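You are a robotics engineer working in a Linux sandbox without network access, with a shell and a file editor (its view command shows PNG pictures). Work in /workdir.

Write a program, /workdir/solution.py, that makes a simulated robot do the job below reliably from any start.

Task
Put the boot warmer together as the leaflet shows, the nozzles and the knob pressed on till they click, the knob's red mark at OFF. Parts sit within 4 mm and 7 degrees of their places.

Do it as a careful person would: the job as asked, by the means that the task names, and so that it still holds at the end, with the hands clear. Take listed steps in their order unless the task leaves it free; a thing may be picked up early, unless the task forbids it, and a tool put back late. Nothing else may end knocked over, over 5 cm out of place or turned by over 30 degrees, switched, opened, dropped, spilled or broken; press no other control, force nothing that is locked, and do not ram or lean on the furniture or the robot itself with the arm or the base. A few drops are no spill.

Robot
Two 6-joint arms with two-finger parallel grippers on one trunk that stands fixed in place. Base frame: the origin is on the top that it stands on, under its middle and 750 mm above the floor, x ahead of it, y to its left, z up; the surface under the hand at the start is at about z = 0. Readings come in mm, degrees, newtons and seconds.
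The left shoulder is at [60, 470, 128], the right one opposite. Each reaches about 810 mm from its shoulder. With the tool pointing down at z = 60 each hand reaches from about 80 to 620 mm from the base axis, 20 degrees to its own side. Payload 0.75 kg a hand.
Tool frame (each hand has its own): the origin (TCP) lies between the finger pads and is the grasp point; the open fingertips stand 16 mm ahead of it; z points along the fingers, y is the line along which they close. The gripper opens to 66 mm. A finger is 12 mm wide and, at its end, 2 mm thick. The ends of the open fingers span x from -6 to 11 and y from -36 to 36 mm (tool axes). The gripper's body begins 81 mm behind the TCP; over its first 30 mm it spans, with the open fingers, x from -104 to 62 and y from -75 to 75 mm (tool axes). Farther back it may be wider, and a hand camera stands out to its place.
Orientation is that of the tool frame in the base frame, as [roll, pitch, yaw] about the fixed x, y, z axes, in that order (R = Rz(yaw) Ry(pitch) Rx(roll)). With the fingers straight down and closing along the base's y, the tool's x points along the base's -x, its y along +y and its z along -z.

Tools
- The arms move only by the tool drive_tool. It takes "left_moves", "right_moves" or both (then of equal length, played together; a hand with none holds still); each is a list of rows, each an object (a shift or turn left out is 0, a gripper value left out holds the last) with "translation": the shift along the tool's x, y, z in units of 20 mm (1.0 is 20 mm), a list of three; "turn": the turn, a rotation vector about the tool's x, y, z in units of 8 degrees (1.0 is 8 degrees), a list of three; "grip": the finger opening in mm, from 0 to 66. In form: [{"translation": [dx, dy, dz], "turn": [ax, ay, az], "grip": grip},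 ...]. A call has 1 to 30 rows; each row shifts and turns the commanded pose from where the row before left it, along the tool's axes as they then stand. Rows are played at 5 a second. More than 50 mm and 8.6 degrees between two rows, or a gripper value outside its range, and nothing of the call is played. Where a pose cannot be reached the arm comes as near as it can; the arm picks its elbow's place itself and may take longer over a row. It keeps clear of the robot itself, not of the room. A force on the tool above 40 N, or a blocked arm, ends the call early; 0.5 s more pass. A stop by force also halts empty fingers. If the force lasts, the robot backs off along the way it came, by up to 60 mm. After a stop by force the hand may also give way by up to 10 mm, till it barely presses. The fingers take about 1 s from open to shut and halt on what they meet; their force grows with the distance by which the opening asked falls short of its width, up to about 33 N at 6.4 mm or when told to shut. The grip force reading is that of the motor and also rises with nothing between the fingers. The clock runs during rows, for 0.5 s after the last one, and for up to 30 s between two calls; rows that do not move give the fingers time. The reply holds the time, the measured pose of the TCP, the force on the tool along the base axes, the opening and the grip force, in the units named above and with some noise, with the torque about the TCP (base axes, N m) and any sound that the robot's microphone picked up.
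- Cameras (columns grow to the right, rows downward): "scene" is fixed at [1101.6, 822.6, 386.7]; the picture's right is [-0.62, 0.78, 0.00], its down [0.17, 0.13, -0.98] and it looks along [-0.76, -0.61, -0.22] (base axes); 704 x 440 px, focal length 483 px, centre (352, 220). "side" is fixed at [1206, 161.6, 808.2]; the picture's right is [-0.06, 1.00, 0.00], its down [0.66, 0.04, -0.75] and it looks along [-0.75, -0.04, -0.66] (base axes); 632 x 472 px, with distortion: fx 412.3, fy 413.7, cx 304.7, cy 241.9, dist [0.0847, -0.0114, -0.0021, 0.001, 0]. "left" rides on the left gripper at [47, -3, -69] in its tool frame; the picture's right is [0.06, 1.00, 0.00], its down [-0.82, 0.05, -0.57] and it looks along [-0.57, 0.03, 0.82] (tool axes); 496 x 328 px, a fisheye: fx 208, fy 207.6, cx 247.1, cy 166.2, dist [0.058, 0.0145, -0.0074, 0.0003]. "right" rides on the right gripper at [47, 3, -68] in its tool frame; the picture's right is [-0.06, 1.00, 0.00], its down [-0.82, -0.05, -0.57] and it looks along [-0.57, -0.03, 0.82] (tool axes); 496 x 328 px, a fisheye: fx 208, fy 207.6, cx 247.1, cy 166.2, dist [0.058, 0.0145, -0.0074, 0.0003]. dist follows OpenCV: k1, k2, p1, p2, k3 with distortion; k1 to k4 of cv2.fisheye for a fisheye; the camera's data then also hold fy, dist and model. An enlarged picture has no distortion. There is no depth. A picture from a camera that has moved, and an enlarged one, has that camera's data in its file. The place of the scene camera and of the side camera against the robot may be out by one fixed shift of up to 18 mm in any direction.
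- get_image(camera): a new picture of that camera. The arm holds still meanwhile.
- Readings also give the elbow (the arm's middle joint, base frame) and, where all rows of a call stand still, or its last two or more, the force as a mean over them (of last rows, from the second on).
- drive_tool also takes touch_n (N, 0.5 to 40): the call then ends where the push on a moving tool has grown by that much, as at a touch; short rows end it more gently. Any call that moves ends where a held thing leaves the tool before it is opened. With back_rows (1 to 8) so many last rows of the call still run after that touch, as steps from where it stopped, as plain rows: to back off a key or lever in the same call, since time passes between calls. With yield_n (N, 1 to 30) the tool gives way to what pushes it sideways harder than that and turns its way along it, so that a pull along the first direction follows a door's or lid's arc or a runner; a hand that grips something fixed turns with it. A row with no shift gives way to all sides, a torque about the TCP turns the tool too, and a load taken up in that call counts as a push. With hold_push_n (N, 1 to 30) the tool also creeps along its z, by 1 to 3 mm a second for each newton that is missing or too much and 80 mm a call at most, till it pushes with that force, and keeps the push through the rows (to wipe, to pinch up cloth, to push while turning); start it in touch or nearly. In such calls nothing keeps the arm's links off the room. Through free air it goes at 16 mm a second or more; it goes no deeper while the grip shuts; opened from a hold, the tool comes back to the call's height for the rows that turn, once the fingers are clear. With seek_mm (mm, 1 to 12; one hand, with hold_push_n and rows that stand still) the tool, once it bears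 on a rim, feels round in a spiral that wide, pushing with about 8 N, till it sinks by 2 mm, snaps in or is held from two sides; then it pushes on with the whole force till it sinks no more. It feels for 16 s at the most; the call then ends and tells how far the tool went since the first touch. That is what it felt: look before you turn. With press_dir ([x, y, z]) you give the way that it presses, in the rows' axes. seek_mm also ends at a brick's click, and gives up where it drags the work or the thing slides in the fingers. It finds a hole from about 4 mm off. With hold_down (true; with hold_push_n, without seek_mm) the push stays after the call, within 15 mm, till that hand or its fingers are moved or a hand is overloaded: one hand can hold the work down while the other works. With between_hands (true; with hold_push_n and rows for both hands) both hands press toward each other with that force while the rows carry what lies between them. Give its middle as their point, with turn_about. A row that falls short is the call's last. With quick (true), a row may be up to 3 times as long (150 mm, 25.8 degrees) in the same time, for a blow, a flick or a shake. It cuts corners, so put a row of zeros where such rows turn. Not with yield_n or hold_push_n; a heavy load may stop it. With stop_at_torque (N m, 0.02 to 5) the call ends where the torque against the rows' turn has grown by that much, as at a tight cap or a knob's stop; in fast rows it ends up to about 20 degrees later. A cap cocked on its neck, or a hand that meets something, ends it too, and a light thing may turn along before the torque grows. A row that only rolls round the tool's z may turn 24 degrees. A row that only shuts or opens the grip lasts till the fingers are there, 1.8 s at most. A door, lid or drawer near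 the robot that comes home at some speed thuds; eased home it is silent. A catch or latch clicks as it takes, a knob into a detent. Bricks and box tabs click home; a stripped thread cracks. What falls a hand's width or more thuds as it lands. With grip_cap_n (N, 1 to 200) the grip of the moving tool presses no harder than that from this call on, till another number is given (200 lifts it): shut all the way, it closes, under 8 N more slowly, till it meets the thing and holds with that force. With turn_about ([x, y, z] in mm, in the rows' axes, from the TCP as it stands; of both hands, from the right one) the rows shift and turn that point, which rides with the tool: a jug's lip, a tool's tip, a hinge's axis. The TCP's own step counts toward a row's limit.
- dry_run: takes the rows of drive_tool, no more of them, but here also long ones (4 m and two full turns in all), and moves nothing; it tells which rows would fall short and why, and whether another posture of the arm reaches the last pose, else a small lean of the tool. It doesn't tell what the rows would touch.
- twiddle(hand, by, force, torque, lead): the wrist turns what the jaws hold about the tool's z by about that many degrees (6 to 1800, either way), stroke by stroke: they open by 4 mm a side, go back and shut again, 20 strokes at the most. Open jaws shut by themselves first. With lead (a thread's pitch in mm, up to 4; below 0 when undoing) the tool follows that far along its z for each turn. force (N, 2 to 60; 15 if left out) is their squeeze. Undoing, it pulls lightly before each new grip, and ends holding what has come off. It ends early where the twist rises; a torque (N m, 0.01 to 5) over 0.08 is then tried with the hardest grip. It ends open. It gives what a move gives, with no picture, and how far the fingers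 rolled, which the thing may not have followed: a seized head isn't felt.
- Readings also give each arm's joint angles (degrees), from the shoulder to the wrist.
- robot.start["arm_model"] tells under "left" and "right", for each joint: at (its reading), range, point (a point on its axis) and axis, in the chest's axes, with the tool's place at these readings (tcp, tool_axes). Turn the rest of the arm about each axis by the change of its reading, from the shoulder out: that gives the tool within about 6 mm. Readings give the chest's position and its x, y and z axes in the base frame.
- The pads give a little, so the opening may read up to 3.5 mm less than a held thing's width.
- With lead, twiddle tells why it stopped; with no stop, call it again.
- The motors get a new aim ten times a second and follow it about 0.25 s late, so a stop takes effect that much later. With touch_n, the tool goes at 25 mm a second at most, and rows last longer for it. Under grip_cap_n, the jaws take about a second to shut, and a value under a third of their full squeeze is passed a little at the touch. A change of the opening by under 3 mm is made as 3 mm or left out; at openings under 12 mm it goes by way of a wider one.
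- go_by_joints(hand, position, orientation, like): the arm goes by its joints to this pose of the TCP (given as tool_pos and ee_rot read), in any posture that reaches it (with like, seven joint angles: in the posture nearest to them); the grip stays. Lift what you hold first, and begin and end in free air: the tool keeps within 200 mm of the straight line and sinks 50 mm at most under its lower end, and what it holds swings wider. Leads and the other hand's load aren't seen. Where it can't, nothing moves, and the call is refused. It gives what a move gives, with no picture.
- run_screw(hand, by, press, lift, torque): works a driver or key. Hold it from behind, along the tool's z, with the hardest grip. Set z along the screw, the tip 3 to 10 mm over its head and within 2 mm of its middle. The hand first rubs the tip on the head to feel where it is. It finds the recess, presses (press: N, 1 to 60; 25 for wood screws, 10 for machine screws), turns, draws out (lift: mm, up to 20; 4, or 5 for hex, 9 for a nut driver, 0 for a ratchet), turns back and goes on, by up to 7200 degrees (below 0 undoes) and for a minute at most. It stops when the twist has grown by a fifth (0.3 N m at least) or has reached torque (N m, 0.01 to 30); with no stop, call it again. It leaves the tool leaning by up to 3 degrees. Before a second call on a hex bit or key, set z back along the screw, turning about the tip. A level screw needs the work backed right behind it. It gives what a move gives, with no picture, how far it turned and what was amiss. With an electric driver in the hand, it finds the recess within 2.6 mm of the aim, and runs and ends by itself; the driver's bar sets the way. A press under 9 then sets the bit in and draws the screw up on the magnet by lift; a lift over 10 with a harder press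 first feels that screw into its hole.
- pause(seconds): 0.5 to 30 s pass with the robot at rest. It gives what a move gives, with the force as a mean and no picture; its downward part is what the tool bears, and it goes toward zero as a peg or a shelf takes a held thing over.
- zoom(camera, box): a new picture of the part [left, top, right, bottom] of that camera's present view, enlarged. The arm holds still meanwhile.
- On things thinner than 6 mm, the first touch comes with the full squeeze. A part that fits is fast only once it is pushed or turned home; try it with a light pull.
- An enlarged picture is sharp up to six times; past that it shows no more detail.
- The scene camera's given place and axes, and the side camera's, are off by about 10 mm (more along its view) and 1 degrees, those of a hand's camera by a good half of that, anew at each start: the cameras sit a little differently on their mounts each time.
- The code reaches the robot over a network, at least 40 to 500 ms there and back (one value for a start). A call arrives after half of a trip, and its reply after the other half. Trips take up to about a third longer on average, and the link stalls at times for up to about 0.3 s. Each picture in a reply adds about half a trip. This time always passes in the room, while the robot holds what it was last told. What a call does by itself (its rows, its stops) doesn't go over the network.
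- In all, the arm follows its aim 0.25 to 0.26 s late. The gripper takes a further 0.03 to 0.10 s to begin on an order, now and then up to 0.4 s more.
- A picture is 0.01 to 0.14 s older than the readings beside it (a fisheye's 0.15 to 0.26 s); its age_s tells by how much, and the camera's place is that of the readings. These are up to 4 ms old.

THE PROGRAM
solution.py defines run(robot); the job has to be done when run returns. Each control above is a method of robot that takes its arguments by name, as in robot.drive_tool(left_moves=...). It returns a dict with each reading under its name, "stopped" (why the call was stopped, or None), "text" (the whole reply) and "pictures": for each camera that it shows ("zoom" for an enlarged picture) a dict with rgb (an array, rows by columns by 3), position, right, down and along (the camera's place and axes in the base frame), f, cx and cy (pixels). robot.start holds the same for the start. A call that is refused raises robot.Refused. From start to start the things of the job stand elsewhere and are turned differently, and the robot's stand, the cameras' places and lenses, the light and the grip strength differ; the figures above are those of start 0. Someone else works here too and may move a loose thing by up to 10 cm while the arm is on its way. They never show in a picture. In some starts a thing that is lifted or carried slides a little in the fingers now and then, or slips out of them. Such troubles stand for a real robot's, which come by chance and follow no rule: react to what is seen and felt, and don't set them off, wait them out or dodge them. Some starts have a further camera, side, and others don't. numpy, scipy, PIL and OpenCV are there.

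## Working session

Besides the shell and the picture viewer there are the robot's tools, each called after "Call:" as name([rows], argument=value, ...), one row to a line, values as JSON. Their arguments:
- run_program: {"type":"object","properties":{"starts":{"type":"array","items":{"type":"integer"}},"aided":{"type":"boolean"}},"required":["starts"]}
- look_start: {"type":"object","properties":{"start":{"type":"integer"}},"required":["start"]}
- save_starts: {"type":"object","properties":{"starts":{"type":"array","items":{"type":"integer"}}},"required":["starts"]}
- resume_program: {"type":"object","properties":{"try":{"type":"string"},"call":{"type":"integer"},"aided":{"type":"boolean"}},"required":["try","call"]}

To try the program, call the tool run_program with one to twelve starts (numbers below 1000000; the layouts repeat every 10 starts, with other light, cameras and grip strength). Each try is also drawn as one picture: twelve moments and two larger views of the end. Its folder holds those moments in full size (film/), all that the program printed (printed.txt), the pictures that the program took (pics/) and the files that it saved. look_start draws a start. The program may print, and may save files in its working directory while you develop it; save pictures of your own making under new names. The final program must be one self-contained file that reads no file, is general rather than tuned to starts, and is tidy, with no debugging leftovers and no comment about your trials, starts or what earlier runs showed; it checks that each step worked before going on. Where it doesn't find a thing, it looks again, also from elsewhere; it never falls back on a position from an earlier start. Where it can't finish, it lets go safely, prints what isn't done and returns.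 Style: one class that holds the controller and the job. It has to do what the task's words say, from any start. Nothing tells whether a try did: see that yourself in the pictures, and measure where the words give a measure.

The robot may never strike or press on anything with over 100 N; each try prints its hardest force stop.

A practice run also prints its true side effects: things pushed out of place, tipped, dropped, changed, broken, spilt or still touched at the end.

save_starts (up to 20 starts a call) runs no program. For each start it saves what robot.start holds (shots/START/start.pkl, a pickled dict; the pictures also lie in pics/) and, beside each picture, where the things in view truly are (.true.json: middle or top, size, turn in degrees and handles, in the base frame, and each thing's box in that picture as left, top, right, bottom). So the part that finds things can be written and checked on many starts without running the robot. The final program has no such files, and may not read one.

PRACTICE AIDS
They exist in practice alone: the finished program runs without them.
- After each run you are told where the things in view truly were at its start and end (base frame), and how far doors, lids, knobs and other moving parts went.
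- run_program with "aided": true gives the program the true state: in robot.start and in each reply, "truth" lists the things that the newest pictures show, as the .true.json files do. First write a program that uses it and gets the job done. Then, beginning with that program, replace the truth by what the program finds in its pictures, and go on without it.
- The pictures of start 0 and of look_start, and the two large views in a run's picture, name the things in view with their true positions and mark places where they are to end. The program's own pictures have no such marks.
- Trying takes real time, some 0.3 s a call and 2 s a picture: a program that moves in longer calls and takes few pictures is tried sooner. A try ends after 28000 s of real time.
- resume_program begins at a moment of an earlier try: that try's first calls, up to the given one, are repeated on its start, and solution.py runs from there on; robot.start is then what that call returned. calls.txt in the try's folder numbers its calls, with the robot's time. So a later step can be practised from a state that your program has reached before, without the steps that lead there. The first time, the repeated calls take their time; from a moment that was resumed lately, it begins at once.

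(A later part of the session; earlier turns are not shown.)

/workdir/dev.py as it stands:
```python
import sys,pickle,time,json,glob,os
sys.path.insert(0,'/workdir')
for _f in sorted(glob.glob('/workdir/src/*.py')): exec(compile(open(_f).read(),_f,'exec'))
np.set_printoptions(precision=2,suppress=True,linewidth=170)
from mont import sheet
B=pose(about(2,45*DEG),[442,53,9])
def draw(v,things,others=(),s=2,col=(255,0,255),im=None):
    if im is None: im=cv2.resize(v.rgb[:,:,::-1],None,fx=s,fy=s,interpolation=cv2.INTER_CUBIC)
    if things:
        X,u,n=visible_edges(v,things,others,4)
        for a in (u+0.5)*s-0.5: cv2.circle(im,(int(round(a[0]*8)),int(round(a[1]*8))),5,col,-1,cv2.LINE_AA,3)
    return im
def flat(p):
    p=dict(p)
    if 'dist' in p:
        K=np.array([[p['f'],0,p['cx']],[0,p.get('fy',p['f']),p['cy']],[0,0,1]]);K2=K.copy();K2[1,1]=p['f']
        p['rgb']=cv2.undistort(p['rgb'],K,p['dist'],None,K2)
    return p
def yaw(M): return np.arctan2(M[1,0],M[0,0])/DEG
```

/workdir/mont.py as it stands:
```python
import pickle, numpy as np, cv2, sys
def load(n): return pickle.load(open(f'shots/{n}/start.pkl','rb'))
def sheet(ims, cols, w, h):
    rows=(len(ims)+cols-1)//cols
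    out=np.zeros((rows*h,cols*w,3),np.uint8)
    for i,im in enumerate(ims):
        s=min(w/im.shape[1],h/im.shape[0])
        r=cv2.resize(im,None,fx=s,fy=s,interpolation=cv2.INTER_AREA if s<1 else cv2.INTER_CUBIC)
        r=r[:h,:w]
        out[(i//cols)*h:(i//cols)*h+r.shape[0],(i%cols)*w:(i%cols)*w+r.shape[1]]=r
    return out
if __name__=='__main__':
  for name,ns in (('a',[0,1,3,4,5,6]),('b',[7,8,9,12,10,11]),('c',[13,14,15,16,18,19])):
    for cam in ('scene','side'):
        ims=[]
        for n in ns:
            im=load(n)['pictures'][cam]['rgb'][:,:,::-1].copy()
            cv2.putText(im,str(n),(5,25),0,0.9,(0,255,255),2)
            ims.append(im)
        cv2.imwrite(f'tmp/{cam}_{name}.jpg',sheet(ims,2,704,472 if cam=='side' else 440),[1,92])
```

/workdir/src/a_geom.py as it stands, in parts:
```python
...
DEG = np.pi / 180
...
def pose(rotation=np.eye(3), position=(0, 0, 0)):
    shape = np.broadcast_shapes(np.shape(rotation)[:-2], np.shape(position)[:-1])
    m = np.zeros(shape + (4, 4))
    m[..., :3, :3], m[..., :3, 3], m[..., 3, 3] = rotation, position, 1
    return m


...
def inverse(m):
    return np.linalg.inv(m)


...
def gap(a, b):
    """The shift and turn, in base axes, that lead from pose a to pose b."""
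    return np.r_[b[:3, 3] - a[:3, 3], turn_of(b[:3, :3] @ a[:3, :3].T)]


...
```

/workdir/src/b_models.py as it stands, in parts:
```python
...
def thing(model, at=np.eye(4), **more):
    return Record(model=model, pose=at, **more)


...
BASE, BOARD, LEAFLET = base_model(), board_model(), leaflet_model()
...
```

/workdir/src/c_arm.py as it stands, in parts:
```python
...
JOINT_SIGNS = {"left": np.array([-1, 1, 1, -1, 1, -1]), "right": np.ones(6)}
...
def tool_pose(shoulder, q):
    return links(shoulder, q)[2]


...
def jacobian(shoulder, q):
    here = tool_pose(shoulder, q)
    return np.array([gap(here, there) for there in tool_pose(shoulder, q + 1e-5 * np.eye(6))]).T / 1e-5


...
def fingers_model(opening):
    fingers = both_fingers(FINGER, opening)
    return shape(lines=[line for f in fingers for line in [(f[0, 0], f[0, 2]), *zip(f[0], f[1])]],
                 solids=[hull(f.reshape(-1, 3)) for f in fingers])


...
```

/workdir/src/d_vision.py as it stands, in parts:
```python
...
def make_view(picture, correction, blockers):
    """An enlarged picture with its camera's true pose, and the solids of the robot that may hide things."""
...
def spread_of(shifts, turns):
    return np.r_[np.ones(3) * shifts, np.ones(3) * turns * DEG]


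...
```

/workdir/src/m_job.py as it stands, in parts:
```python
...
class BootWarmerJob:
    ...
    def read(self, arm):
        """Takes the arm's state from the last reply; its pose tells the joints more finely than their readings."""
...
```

```bash
cd /workdir && python3 - <<'E'
from dev import *
import itertools
rec=pickle.load(open(sorted(glob.glob('runs/*/rec.pkl'))[-1],'rb'));a0=rec[0][2];q0=rec[0][3]
for tag,g in itertools.groupby(rec,lambda r:r[0]):
    g=list(g)
    if tag.startswith('ramp'):
        k=int(tag[-1]);print(tag,'dt',round(g[1][1]-g[0][1],2));print(' '.join(f"{(r[2]-a0)[k]/DEG:.2f}>{(r[3]-q0)[k]/DEG:.2f}" for r in g));print('others ptp',np.ptp([r[3] for r in g],axis=0)/DEG)
    else:
        for r in g: print(tag,r[1],((r[2]-a0)/DEG)[1:3],(r[3]-q0)/DEG,r[4])
E
```

```text
arr 13.4 [0. 0.] [0. 0. 0. 0. 0. 0.] [380.6, -31.1, 340.8]
arr 14.5 [0. 0.] [-0.05 -0.01 -0.02  0.14  0.05 -0.09] [380.5, -31.2, 341.0]
arr 15.7 [0. 0.] [-0.05 -0.13  0.15  0.16 -0.11 -0.1 ] [380.4, -31.4, 341.2]
arr 16.8 [0. 0.] [-0.06 -0.12  0.06  0.16 -0.03 -0.11] [380.4, -31.5, 341.6]
arr 17.9 [0. 0.] [-0.06 -0.14  0.05  0.16  0.   -0.1 ] [380.3, -31.6, 341.8]
arr 19.1 [0. 0.] [-0.06 -0.15  0.    0.15  0.06 -0.1 ] [380.2, -31.7, 342.1]
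arr 20.2 [0. 0.] [-0.07 -0.31  0.3   0.18 -0.17 -0.13] [380.1, -32.0, 342.0]
arr 24.8 [0. 0.] [-0.07 -0.41  0.27  0.18 -0.14 -0.12] [379.8, -32.3, 343.1]
arr 29.5 [0. 0.] [-0.04 -0.53  0.31  0.06 -0.17 -0.04] [379.6, -32.7, 344.0]
arr 34.1 [0. 0.] [-0.06 -0.63  0.29  0.08 -0.16 -0.06] [379.5, -33.1, 345.0]
ramp1 dt 0.9
0.25>-0.63 0.50>-0.63 0.75>-0.66 1.00>-0.62 1.25>-0.59 1.50>-0.60 1.75>-0.54 2.00>-0.31 2.25>0.12 2.50>0.21 2.75>0.30 3.00>0.95 2.75>0.91 2.50>0.86 2.25>0.90 2.00>0.88 1.75>0.88 1.50>0.90 1.25>0.82 1.00>0.82 0.75>0.83 0.50>0.76 0.25>0.39 0.00>0.07 0.25>0.01 0.50>-0.07 0.75>-0.06 1.00>-0.08 1.25>-0.08 1.50>-0.08 1.75>-0.11 2.00>-0.08 2.25>0.12 2.50>0.21 2.75>0.75 3.00>1.02
others ptp [0.19 1.69 0.82 0.44 0.84 0.19]
mid 66.0 [2. 0.] [-0.22  0.99  0.04  0.26  0.09 -0.17] [383.6, -29.2, 330.9]
mid 69.6 [2. 0.] [-0.22  0.96 -0.14  0.27  0.11 -0.16] [383.6, -29.1, 332.5]
ramp2 dt 0.8
0.15>-0.19 0.30>-0.08 0.45>0.44 0.60>0.43 0.75>0.45 0.90>0.61 1.05>0.89 1.20>1.19 1.35>1.37 1.50>1.39 1.35>1.46 1.20>1.26 1.05>0.86 0.90>0.76 0.75>0.54 0.60>0.54 0.45>0.58 0.30>0.38 0.15>0.43 0.00>0.27 0.15>0.26 0.30>0.23 0.45>0.28 0.60>0.49 0.75>0.37 0.90>0.49 1.05>0.73 1.20>0.69 1.35>1.26 1.50>1.30
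others ptp [0.08 0.22 1.65 0.36 0.82 0.15]
mid 96.0 [2. 1.] [-0.21  0.89  1.1   0.34  0.05 -0.16] [382.3, -30.3, 324.4]
mid 99.7 [2. 1.] [-0.25  0.85  0.84  0.38  0.15 -0.2 ] [382.5, -30.5, 326.4]
ramp4 dt 0.9
0.10>0.19 0.20>0.17 0.30>0.17 0.40>0.14 0.50>0.31 0.60>0.49 0.70>0.49 0.80>0.50 0.90>0.45 0.80>0.42 0.70>0.39 0.60>0.44 0.50>0.46 0.40>0.83 0.30>0.78 0.20>0.82 0.10>0.67 0.00>0.71 0.10>0.78 0.20>0.50 0.30>0.50 0.40>0.30 0.50>0.26 0.60>0.81 0.70>0.83 0.80>0.83 0.90>0.79
others ptp [0.1  0.1  0.37 0.19 0.7  0.17]
mid 123.3 [2. 1.] [-0.32  0.8   0.76  0.48  0.79 -0.28] [381.6, -32.1, 326.1]
mid 127.0 [2. 1.] [-0.31  0.85  0.61  0.41  0.88 -0.16] [381.8, -32.1, 326.5]
ramp0 dt 0.9
0.07>-0.31 0.14>-0.31 0.21>-0.32 0.28>-0.18 0.35>-0.16 0.42>-0.03 0.49>-0.01 0.56>0.15 0.49>0.18 0.42>0.19 0.35>0.19 0.28>0.06 0.21>0.05 0.14>-0.11 0.07>-0.13 0.00>-0.15 0.07>-0.17 0.14>-0.20 0.21>-0.18 0.28>-0.10 0.35>-0.08 0.42>0.07 0.49>0.23 0.56>0.24
others ptp [0.56 0.16 0.49 0.42 0.64 0.52]
mid 148.1 [2. 1.] [ 0.25  0.74  1.    0.09  0.47 -0.16] [378.5, -29.4, 325.5]
mid 151.8 [2. 1.] [ 0.25  0.76  0.94  0.09  0.51 -0.16] [378.5, -29.4, 325.7]
step1 152.6 [5. 1.] [ 0.19  2.65  1.01  0.41  0.49 -0.27] [381.9, -24.2, 307.3]
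step1 153.7 [5. 1.] [ 0.19  2.73  0.94  0.4   0.57 -0.27] [382.0, -24.1, 306.8]
step1 154.9 [5. 1.] [ 0.19  2.77  0.94  0.39  0.53 -0.26] [382.1, -23.9, 306.5]
step1 156.0 [5. 1.] [ 0.19  2.75  1.06  0.4   0.44 -0.27] [382.1, -23.9, 306.1]
step1 157.1 [5. 1.] [ 0.18  2.8   1.02  0.4   0.53 -0.28] [382.2, -24.0, 305.7]
step1 158.3 [5. 1.] [ 0.18  2.78  1.1   0.4   0.46 -0.29] [382.2, -24.0, 305.4]
step1 162.9 [5. 1.] [ 0.19  2.87  1.09  0.39  0.49 -0.28] [382.3, -23.8, 304.6]
step1 167.6 [5. 1.] [ 0.17  2.89  1.16  0.4   0.4  -0.3 ] [382.5, -23.7, 304.1]
step1 168.6 [1. 1.] [ 0.18  1.65  0.56  0.41  1.13 -0.28] [379.3, -27.7, 318.7]
step1 169.7 [1. 1.] [ 0.17  1.56  0.47  0.42  1.21 -0.28] [379.1, -28.0, 320.0]
step1 170.9 [1. 1.] [ 0.14  1.45  0.6   0.44  1.1  -0.32] [379.1, -28.3, 320.4]
step1 172.0 [1. 1.] [ 0.15  1.42  0.52  0.45  1.11 -0.31] [379.0, -28.3, 321.3]
step1 173.1 [1. 1.] [ 0.14  1.43  0.4   0.45  1.22 -0.31] [379.0, -28.4, 321.8]
step1 174.3 [1. 1.] [ 0.14  1.41  0.39  0.46  1.15 -0.32] [379.1, -28.3, 322.2]
step1 178.9 [1. 1.] [ 0.13  1.26  0.3   0.37  1.18 -0.28] [379.1, -28.9, 324.2]
step1 183.5 [1. 1.] [ 0.13  1.14  0.21  0.39  1.18 -0.27] [378.9, -29.1, 325.9]
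step2 184.4 [1. 3.] [ 0.12  1.08  2.35  0.38  0.72 -0.22] [377.8, -30.8, 312.2]
step2 185.5 [1. 3.] [ 0.15  1.06  2.34  0.2   0.83 -0.21] [377.8, -31.3, 312.2]
step2 186.6 [1. 3.] [ 0.13  1.06  2.29  0.21  0.88 -0.22] [377.9, -31.4, 312.4]
step2 187.8 [1. 3.] [ 0.14  1.06  2.26  0.2   0.91 -0.21] [377.8, -31.4, 312.6]
step2 189.1 [1. 3.] [ 0.15  0.95  2.39  0.2   0.78 -0.21] [377.6, -31.5, 312.9]
step2 190.3 [1. 3.] [ 0.18  0.92  2.44  0.25  0.77 -0.29] [377.2, -31.4, 312.9]
step2 194.9 [1. 3.] [ 0.13  0.89  2.24  0.27  1.   -0.31] [377.2, -31.9, 314.1]
step2 199.5 [1. 3.] [ 0.21  0.73  2.36  0.23  0.94 -0.24] [376.4, -32.0, 314.9]
step2 200.4 [1. 0.] [ 0.18  0.74  0.24  0.36  0.95 -0.28] [378.1, -29.5, 330.0]
step2 201.5 [1. 0.] [ 0.2   0.67  0.26  0.26  0.8  -0.22] [378.3, -29.5, 330.9]
step2 202.7 [1. 0.] [ 0.2   0.72  0.05  0.25  0.96 -0.21] [378.3, -29.5, 331.6]
step2 203.8 [1. 0.] [ 0.17  0.69 -0.02  0.28  0.95 -0.25] [378.5, -29.6, 332.3]
step2 204.9 [1. 0.] [ 0.16  0.63  0.02  0.3   0.88 -0.26] [378.5, -29.7, 332.8]
step2 206.1 [1. 0.] [ 0.16  0.62 -0.02  0.29  0.93 -0.25] [378.4, -29.8, 333.1]
step2 210.7 [1. 0.] [ 0.22  0.52 -0.24  0.16  1.03 -0.14] [378.1, -30.0, 335.3]
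step2 215.3 [1. 0.] [ 0.18  0.47 -0.35  0.27  1.01 -0.28] [378.1, -30.0, 336.7]
```

```bash
cd /workdir && python3 - <<'E'
from dev import *
L=pickle.load(open('runs/010_start3/log.pkl','rb'))
R=[r for n,k,r in L if 'left_tool_pos' in r]
for r in R[-8:]: print(r['left_tool_pos'],r['left_ee_rot'],r['left_joint angles'],r['chest position'],r['chest axes'][0],r['left_elbow'])
for side,sh in(('left',[60,470,128.]),('right',[60,-470,128.])):
    D=[]
    for r in R:
        q=np.delete(r[side+'_joint angles'],2)*JOINT_SIGNS[side]*DEG
        g=gap(tool_pose(np.array(sh),q),pose(Rotation.from_euler('xyz',r[side+'_ee_rot'],degrees=True).as_matrix(),r[side+'_tool_pos']));D.append(np.r_[g[:3],g[3:]/DEG])
    print(side,np.mean(D,0),np.std(D,0))
z=[r for n,k,r in L if n=='zoom'][0];print(z.keys(),z['text'],{k:v for k,v in z['pictures']['zoom'].items() if k!='rgb'})
print(L[5][2]['text'])
E
```

```text
[373.6, 475.5, 396.9] [179.1, 32.8, -179.1] [-0.2, -22.8, 0.0, 85.7, -1.3, 84.4, 0.7] [0.1, -0.0, 127.9] [1.0, 0.0, 0.0] [-2.0, 469.7, 427.9]
[373.6, 475.5, 396.9] [179.1, 32.8, -179.1] [-0.2, -22.8, 0.0, 85.7, -1.3, 84.4, 0.7] [0.1, -0.0, 127.9] [1.0, 0.0, 0.0] [-2.0, 469.7, 427.9]
[373.6, 475.5, 396.9] [179.1, 32.8, -179.1] [-0.2, -22.8, 0.0, 85.7, -1.3, 84.4, 0.7] [0.1, -0.0, 127.9] [1.0, 0.0, 0.0] [-2.0, 469.7, 427.9]
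[373.6, 475.5, 396.9] [179.1, 32.8, -179.1] [-0.2, -22.8, 0.0, 85.7, -1.3, 84.4, 0.7] [0.1, -0.0, 127.9] [1.0, 0.0, 0.0] [-2.0, 469.7, 427.9]
[373.6, 475.5, 396.9] [179.1, 32.8, -179.1] [-0.2, -22.8, 0.0, 85.7, -1.3, 84.4, 0.7] [0.1, -0.0, 127.9] [1.0, 0.0, 0.0] [-2.0, 469.7, 427.9]
[373.6, 475.5, 396.9] [179.1, 32.8, -179.1] [-0.2, -22.8, 0.0, 85.7, -1.3, 84.4, 0.7] [0.1, -0.0, 127.9] [1.0, 0.0, 0.0] [-2.0, 469.7, 427.9]
[373.6, 475.5, 396.9] [179.1, 32.8, -179.1] [-0.2, -22.8, 0.0, 85.7, -1.3, 84.4, 0.7] [0.1, -0.0, 127.9] [1.0, 0.0, 0.0] [-2.0, 469.7, 427.9]
[373.6, 475.5, 396.9] [179.1, 32.8, -179.1] [-0.2, -22.9, 0.0, 85.7, -1.3, 84.4, 0.7] [0.1, -0.0, 127.9] [1.0, 0.0, 0.0] [-2.0, 469.7, 427.9]
left [ 0.05 -0.07  0.39 -0.01 -0.05  0.04] [0.14 0.13 0.29 0.04 0.05 0.05]
right [ 0.04  0.07  0.08  0.03 -0.   -0.04] [0.23 0.24 0.35 0.06 0.06 0.05]
dict_keys(['stopped', 'text', '1.76 times; it has an f, cx and cy of its own', 'truth', 'pictures']) 1.76 times; it has an f, cx and cy of its own {'position': array([262. ,  63.3, 397.2]), 'right': array([-0.72,  0.58, -0.39]), 'down': array([0.44, 0.81, 0.38]), 'along': array([ 0.53,  0.1 , -0.84]), 'f': 365.3, 'cx': 248.2, 'cy': 403.6, 'age_s': 0.168}
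t: 15.1
left_tool_pos: [304.5, 70.0, 328.8]
left_ee_rot: [-156.5, -8.4, -136.1]
left_wrist_force: [-2.8, 4.2, -2.2]
left_ft_torque: [0.07, 0.04, -0.03]
left_opening: 65.9
left_grasp_force: 0.2
left_joint angles: [57.2, 7.8, 0.0, 64.1, 3.1, 83.3, 103.1]
left_elbow: [114.0, 386.0, 416.9]
right_tool_pos: [376.1, -474.3, 396.1]
right_ee_rot: [179.4, 31.9, 179.6]
right_wrist_force: [2.0, 0.6, 1.3]
right_ft_torque: [-0.04, 0.02, -0.01]
right_opening: 65.9
right_grasp_force: 0.1
right_joint angles: [-1.5, -21.9, 0.0, 84.7, 1.2, 85.3, -1.1]
right_elbow: [3.9, -468.9, 429.0]
left joints allow a turn about the tool's z of: [270.0, -70.0]
chest position: [0.1, -0.0, 127.9]
chest axes: [[1.0, 0.0, 0.0], [0.0, 1.0, 0.0], [0.0, 0.0, 1.0]]
```

```bash
cd /workdir && python3 - <<'E'
from dev import *
import itertools
rec=pickle.load(open('runs/011_start3/rec.pkl','rb'));sh=np.array([60,-470,128.]);print(rec[0][3]/DEG)
for tag,g in itertools.groupby(rec,lambda r:r[0]):
    g=list(g)
    if tag.startswith('ramp'):
        k=int(tag[-1]);J=jacobian(sh,g[0][3])[:3,k];P=np.array([r[4] for r in g]);print(tag,'lever mm/deg',np.linalg.norm(J)*DEG)
        print(' '.join(f"{(r[2]-g[0][2])[k]/DEG:.2f}>{(p-P[0])@J/(J@J)/DEG:.2f}" for r,p in zip(g,P)))
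E
```

```text
[52.83 13.5  59.51  3.06 66.91 -4.77]
ramp1 lever mm/deg 10.186852957608636
0.00>0.00 0.25>-0.00 0.50>0.15 0.75>0.09 1.00>0.11 1.25>0.10 1.50>0.15 1.75>0.40 2.00>0.68 2.25>0.83 2.50>0.93 2.75>1.53 2.50>1.41 2.25>1.40 2.00>1.39 1.75>1.39 1.50>1.38 1.25>1.33 1.00>1.32 0.75>1.30 0.50>1.28 0.25>1.24 0.00>0.77 -0.25>0.51 0.00>0.48 0.25>0.56 0.50>0.58 0.75>0.63 1.00>0.64 1.25>0.65 1.50>0.64 1.75>0.64 2.00>0.82 2.25>0.88 2.50>1.37 2.75>1.58
ramp2 lever mm/deg 7.333357415827758
0.00>0.00 0.15>0.08 0.30>0.42 0.45>0.45 0.60>0.63 0.75>0.73 0.90>0.99 1.05>1.29 1.20>1.39 1.35>1.39 1.20>1.41 1.05>1.39 0.90>1.01 0.75>0.96 0.60>0.78 0.45>0.67 0.30>0.64 0.15>0.55 0.00>0.44 -0.15>0.22 0.00>0.25 0.15>0.28 0.30>0.29 0.45>0.36 0.60>0.38 0.75>0.49 0.90>0.66 1.05>0.72 1.20>1.17 1.35>1.25
ramp4 lever mm/deg 3.487167845517288
0.00>0.00 0.10>0.02 0.20>0.02 0.30>0.05 0.40>0.30 0.50>0.30 0.60>0.30 0.70>0.30 0.80>0.35 0.70>0.37 0.60>0.41 0.50>0.34 0.40>0.32 0.30>0.55 0.20>0.43 0.10>0.39 0.00>0.37 -0.10>0.34 0.00>0.27 0.10>0.15 0.20>0.15 0.30>0.11 0.40>0.14 0.50>0.45 0.60>0.43 0.70>0.43 0.80>0.47
ramp0 lever mm/deg 9.48353682559689
0.00>0.00 0.07>0.00 0.14>0.03 0.21>0.11 0.28>0.15 0.35>0.27 0.42>0.31 0.49>0.42 0.42>0.45 0.35>0.45 0.28>0.45 0.21>0.35 0.14>0.34 0.07>0.22 0.00>0.17 -0.07>0.12 0.00>0.11 0.07>0.09 0.14>0.09 0.21>0.15 0.28>0.16 0.35>0.30 0.42>0.43 0.49>0.44
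```

```bash
cd /workdir
cat > t_cal.py <<'E'
from dev import *
D=pickle.load(open(sys.argv[1]+'/views.pkl','rb'))
def fat(s):
    v=make_view(dict(rgb=s.rgb,f=s.f,cx=s.centre[0]+.5,cy=s.centre[1]+.5,right=s.read[:3,0],down=s.read[:3,1],along=s.read[:3,2],position=s.read[:3,3]),np.eye(4),s.blockers)
    for k,x in vars(s).items(): setattr(v,k,x)
    return v
if __name__=='__main__':
  base=thing(BASE,D['base']);board=thing(BOARD,D['board']);print(inverse(base.pose)@board.pose);ims=[]
  for s in D['S']:
    v=fat(s);a=v.arm
    if v.anchor is None:
        g=gap(np.eye(4),inverse(v.pose)@a.lens@v.mount);print(a.side,'fingers',v.fit.score,g[:3],g[3:]/DEG,v.pose[:3,3],np.sqrt(np.diag(v.doubt))/spread_of(1,1));ims.append(draw(v,[thing(fingers_model(66))],s=1))
    else:
        g=gap(np.eye(4),inverse(v.pose)@tool_pose(a.shoulder,v.joints+a.offsets)@a.lens@v.mount);print(a.side,v.joints/DEG,g[:3],g[3:]/DEG,np.sqrt(np.diag(v.doubt))/spread_of(1,1));ims.append(draw(v,[base,board],s=1))
  cv2.imwrite('tmp/a.jpg',sheet(ims,5,360,360))
E
python3 t_cal.py runs/010_start3
```

```text
[[ 1.    0.    0.   -0.94]
 [-0.    1.    0.   30.19]
 [-0.   -0.    1.    0.  ]
 [ 0.    0.    0.    1.  ]]
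left [ -57.25    7.89   64.02   -3.14   83.41 -103.22] [0.7  0.16 0.68] [ 0.04  0.07 -0.03] [1.11 0.71 0.46 0.1  0.15 0.07]
left [ -17.09   -1.46   82.57  -36.12   74.23 -146.17] [ 0.63 -1.32  0.06] [-0.16 -0.06 -0.13] [0.87 1.13 0.59 0.16 0.12 0.08]
left fingers 0.6756329244145912 [-0.92  0.7  -0.28] [0.82 0.15 0.15] [ 59.3   -1.62 -76.5 ] [0.38 0.22 0.23 0.16 0.22 0.12]
left [-55.71  20.74  39.86  20.32  99.82 121.03] [1.53 0.95 1.93] [ 0.06 -0.29  0.06] [1.02 0.93 0.5  0.14 0.14 0.06]
left [  4.45  25.97  38.86 -29.38 111.56   3.88] [-3.33  3.21 -1.65] [0.08 0.38 0.38] [1.73 1.32 0.85 0.18 0.19 0.11]
left [ -0.73  23.39  39.8  -33.67 101.92 -83.17] [-0.53 -2.57 -2.92] [-0.47 -0.04  0.06] [1.75 2.19 1.02 0.29 0.2  0.13]
left [  18.42   39.09   52.89  -61.33   93.57 -114.89] [-0.27 -1.88 -1.95] [-0.24 -0.05 -0.13] [1.09 1.27 0.96 0.18 0.15 0.09]
left [-32.13  -6.26  82.42 -21.06  80.94 -63.44] [-1.37 -2.26 -0.39] [-0.34  0.2   0.04] [1.02 0.81 0.38 0.11 0.13 0.07]
left fingers 0.6995550841620448 [ 1.49 -0.12  0.41] [-0.08 -0.42 -0.08] [ 57.99  -2.65 -77.43] [0.42 0.31 0.18 0.18 0.21 0.1 ]
right [ 31.77  27.81  41.38  38.6   91.51 108.65] [-0.82 -0.03 -0.59] [ 0.09  0.03 -0.19] [0.65 0.72 0.49 0.1  0.09 0.05]
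right fingers 0.7120615196713236 [ 0.22 -0.49 -0.3 ] [-0.24  0.07  0.02] [ 43.19   3.13 -67.55] [0.33 0.28 0.15 0.18 0.19 0.07]
right [48.43 25.75 33.85 19.6  96.24 93.73] [-2.63  0.66  2.36] [0.26 0.3  0.25] [0.81 0.89 0.59 0.13 0.1  0.09]
right [ 84.48 -10.26  84.25 -12.31 104.17  31.6 ] [-0.3   0.64  1.52] [-0.04 -0.16  0.01] [2.07 2.08 0.63 0.25 0.24 0.16]
right [  53.68  -19.52   86.9    -0.02   87.58 -136.85] [-0.    0.33  1.04] [ 0.09 -0.11  0.05] [1.37 1.26 0.99 0.18 0.16 0.08]
right [  75.21   -4.31   75.49  -18.17   96.79 -116.92] [-1.06 -0.3   0.37] [0.12 0.04 0.18] [1.54 1.31 0.9  0.19 0.19 0.11]
right [ 34.74  23.38  40.49  32.47 101.54  42.05] [ 0.31 -0.65 -0.79] [-0.05  0.03 -0.17] [0.95 0.8  0.46 0.11 0.11 0.09]
right fingers 0.7209564365911255 [0.07 0.19 0.06] [-0.19  0.06 -0.02] [ 43.22   3.09 -67.42] [0.33 0.28 0.16 0.18 0.2  0.08]
```

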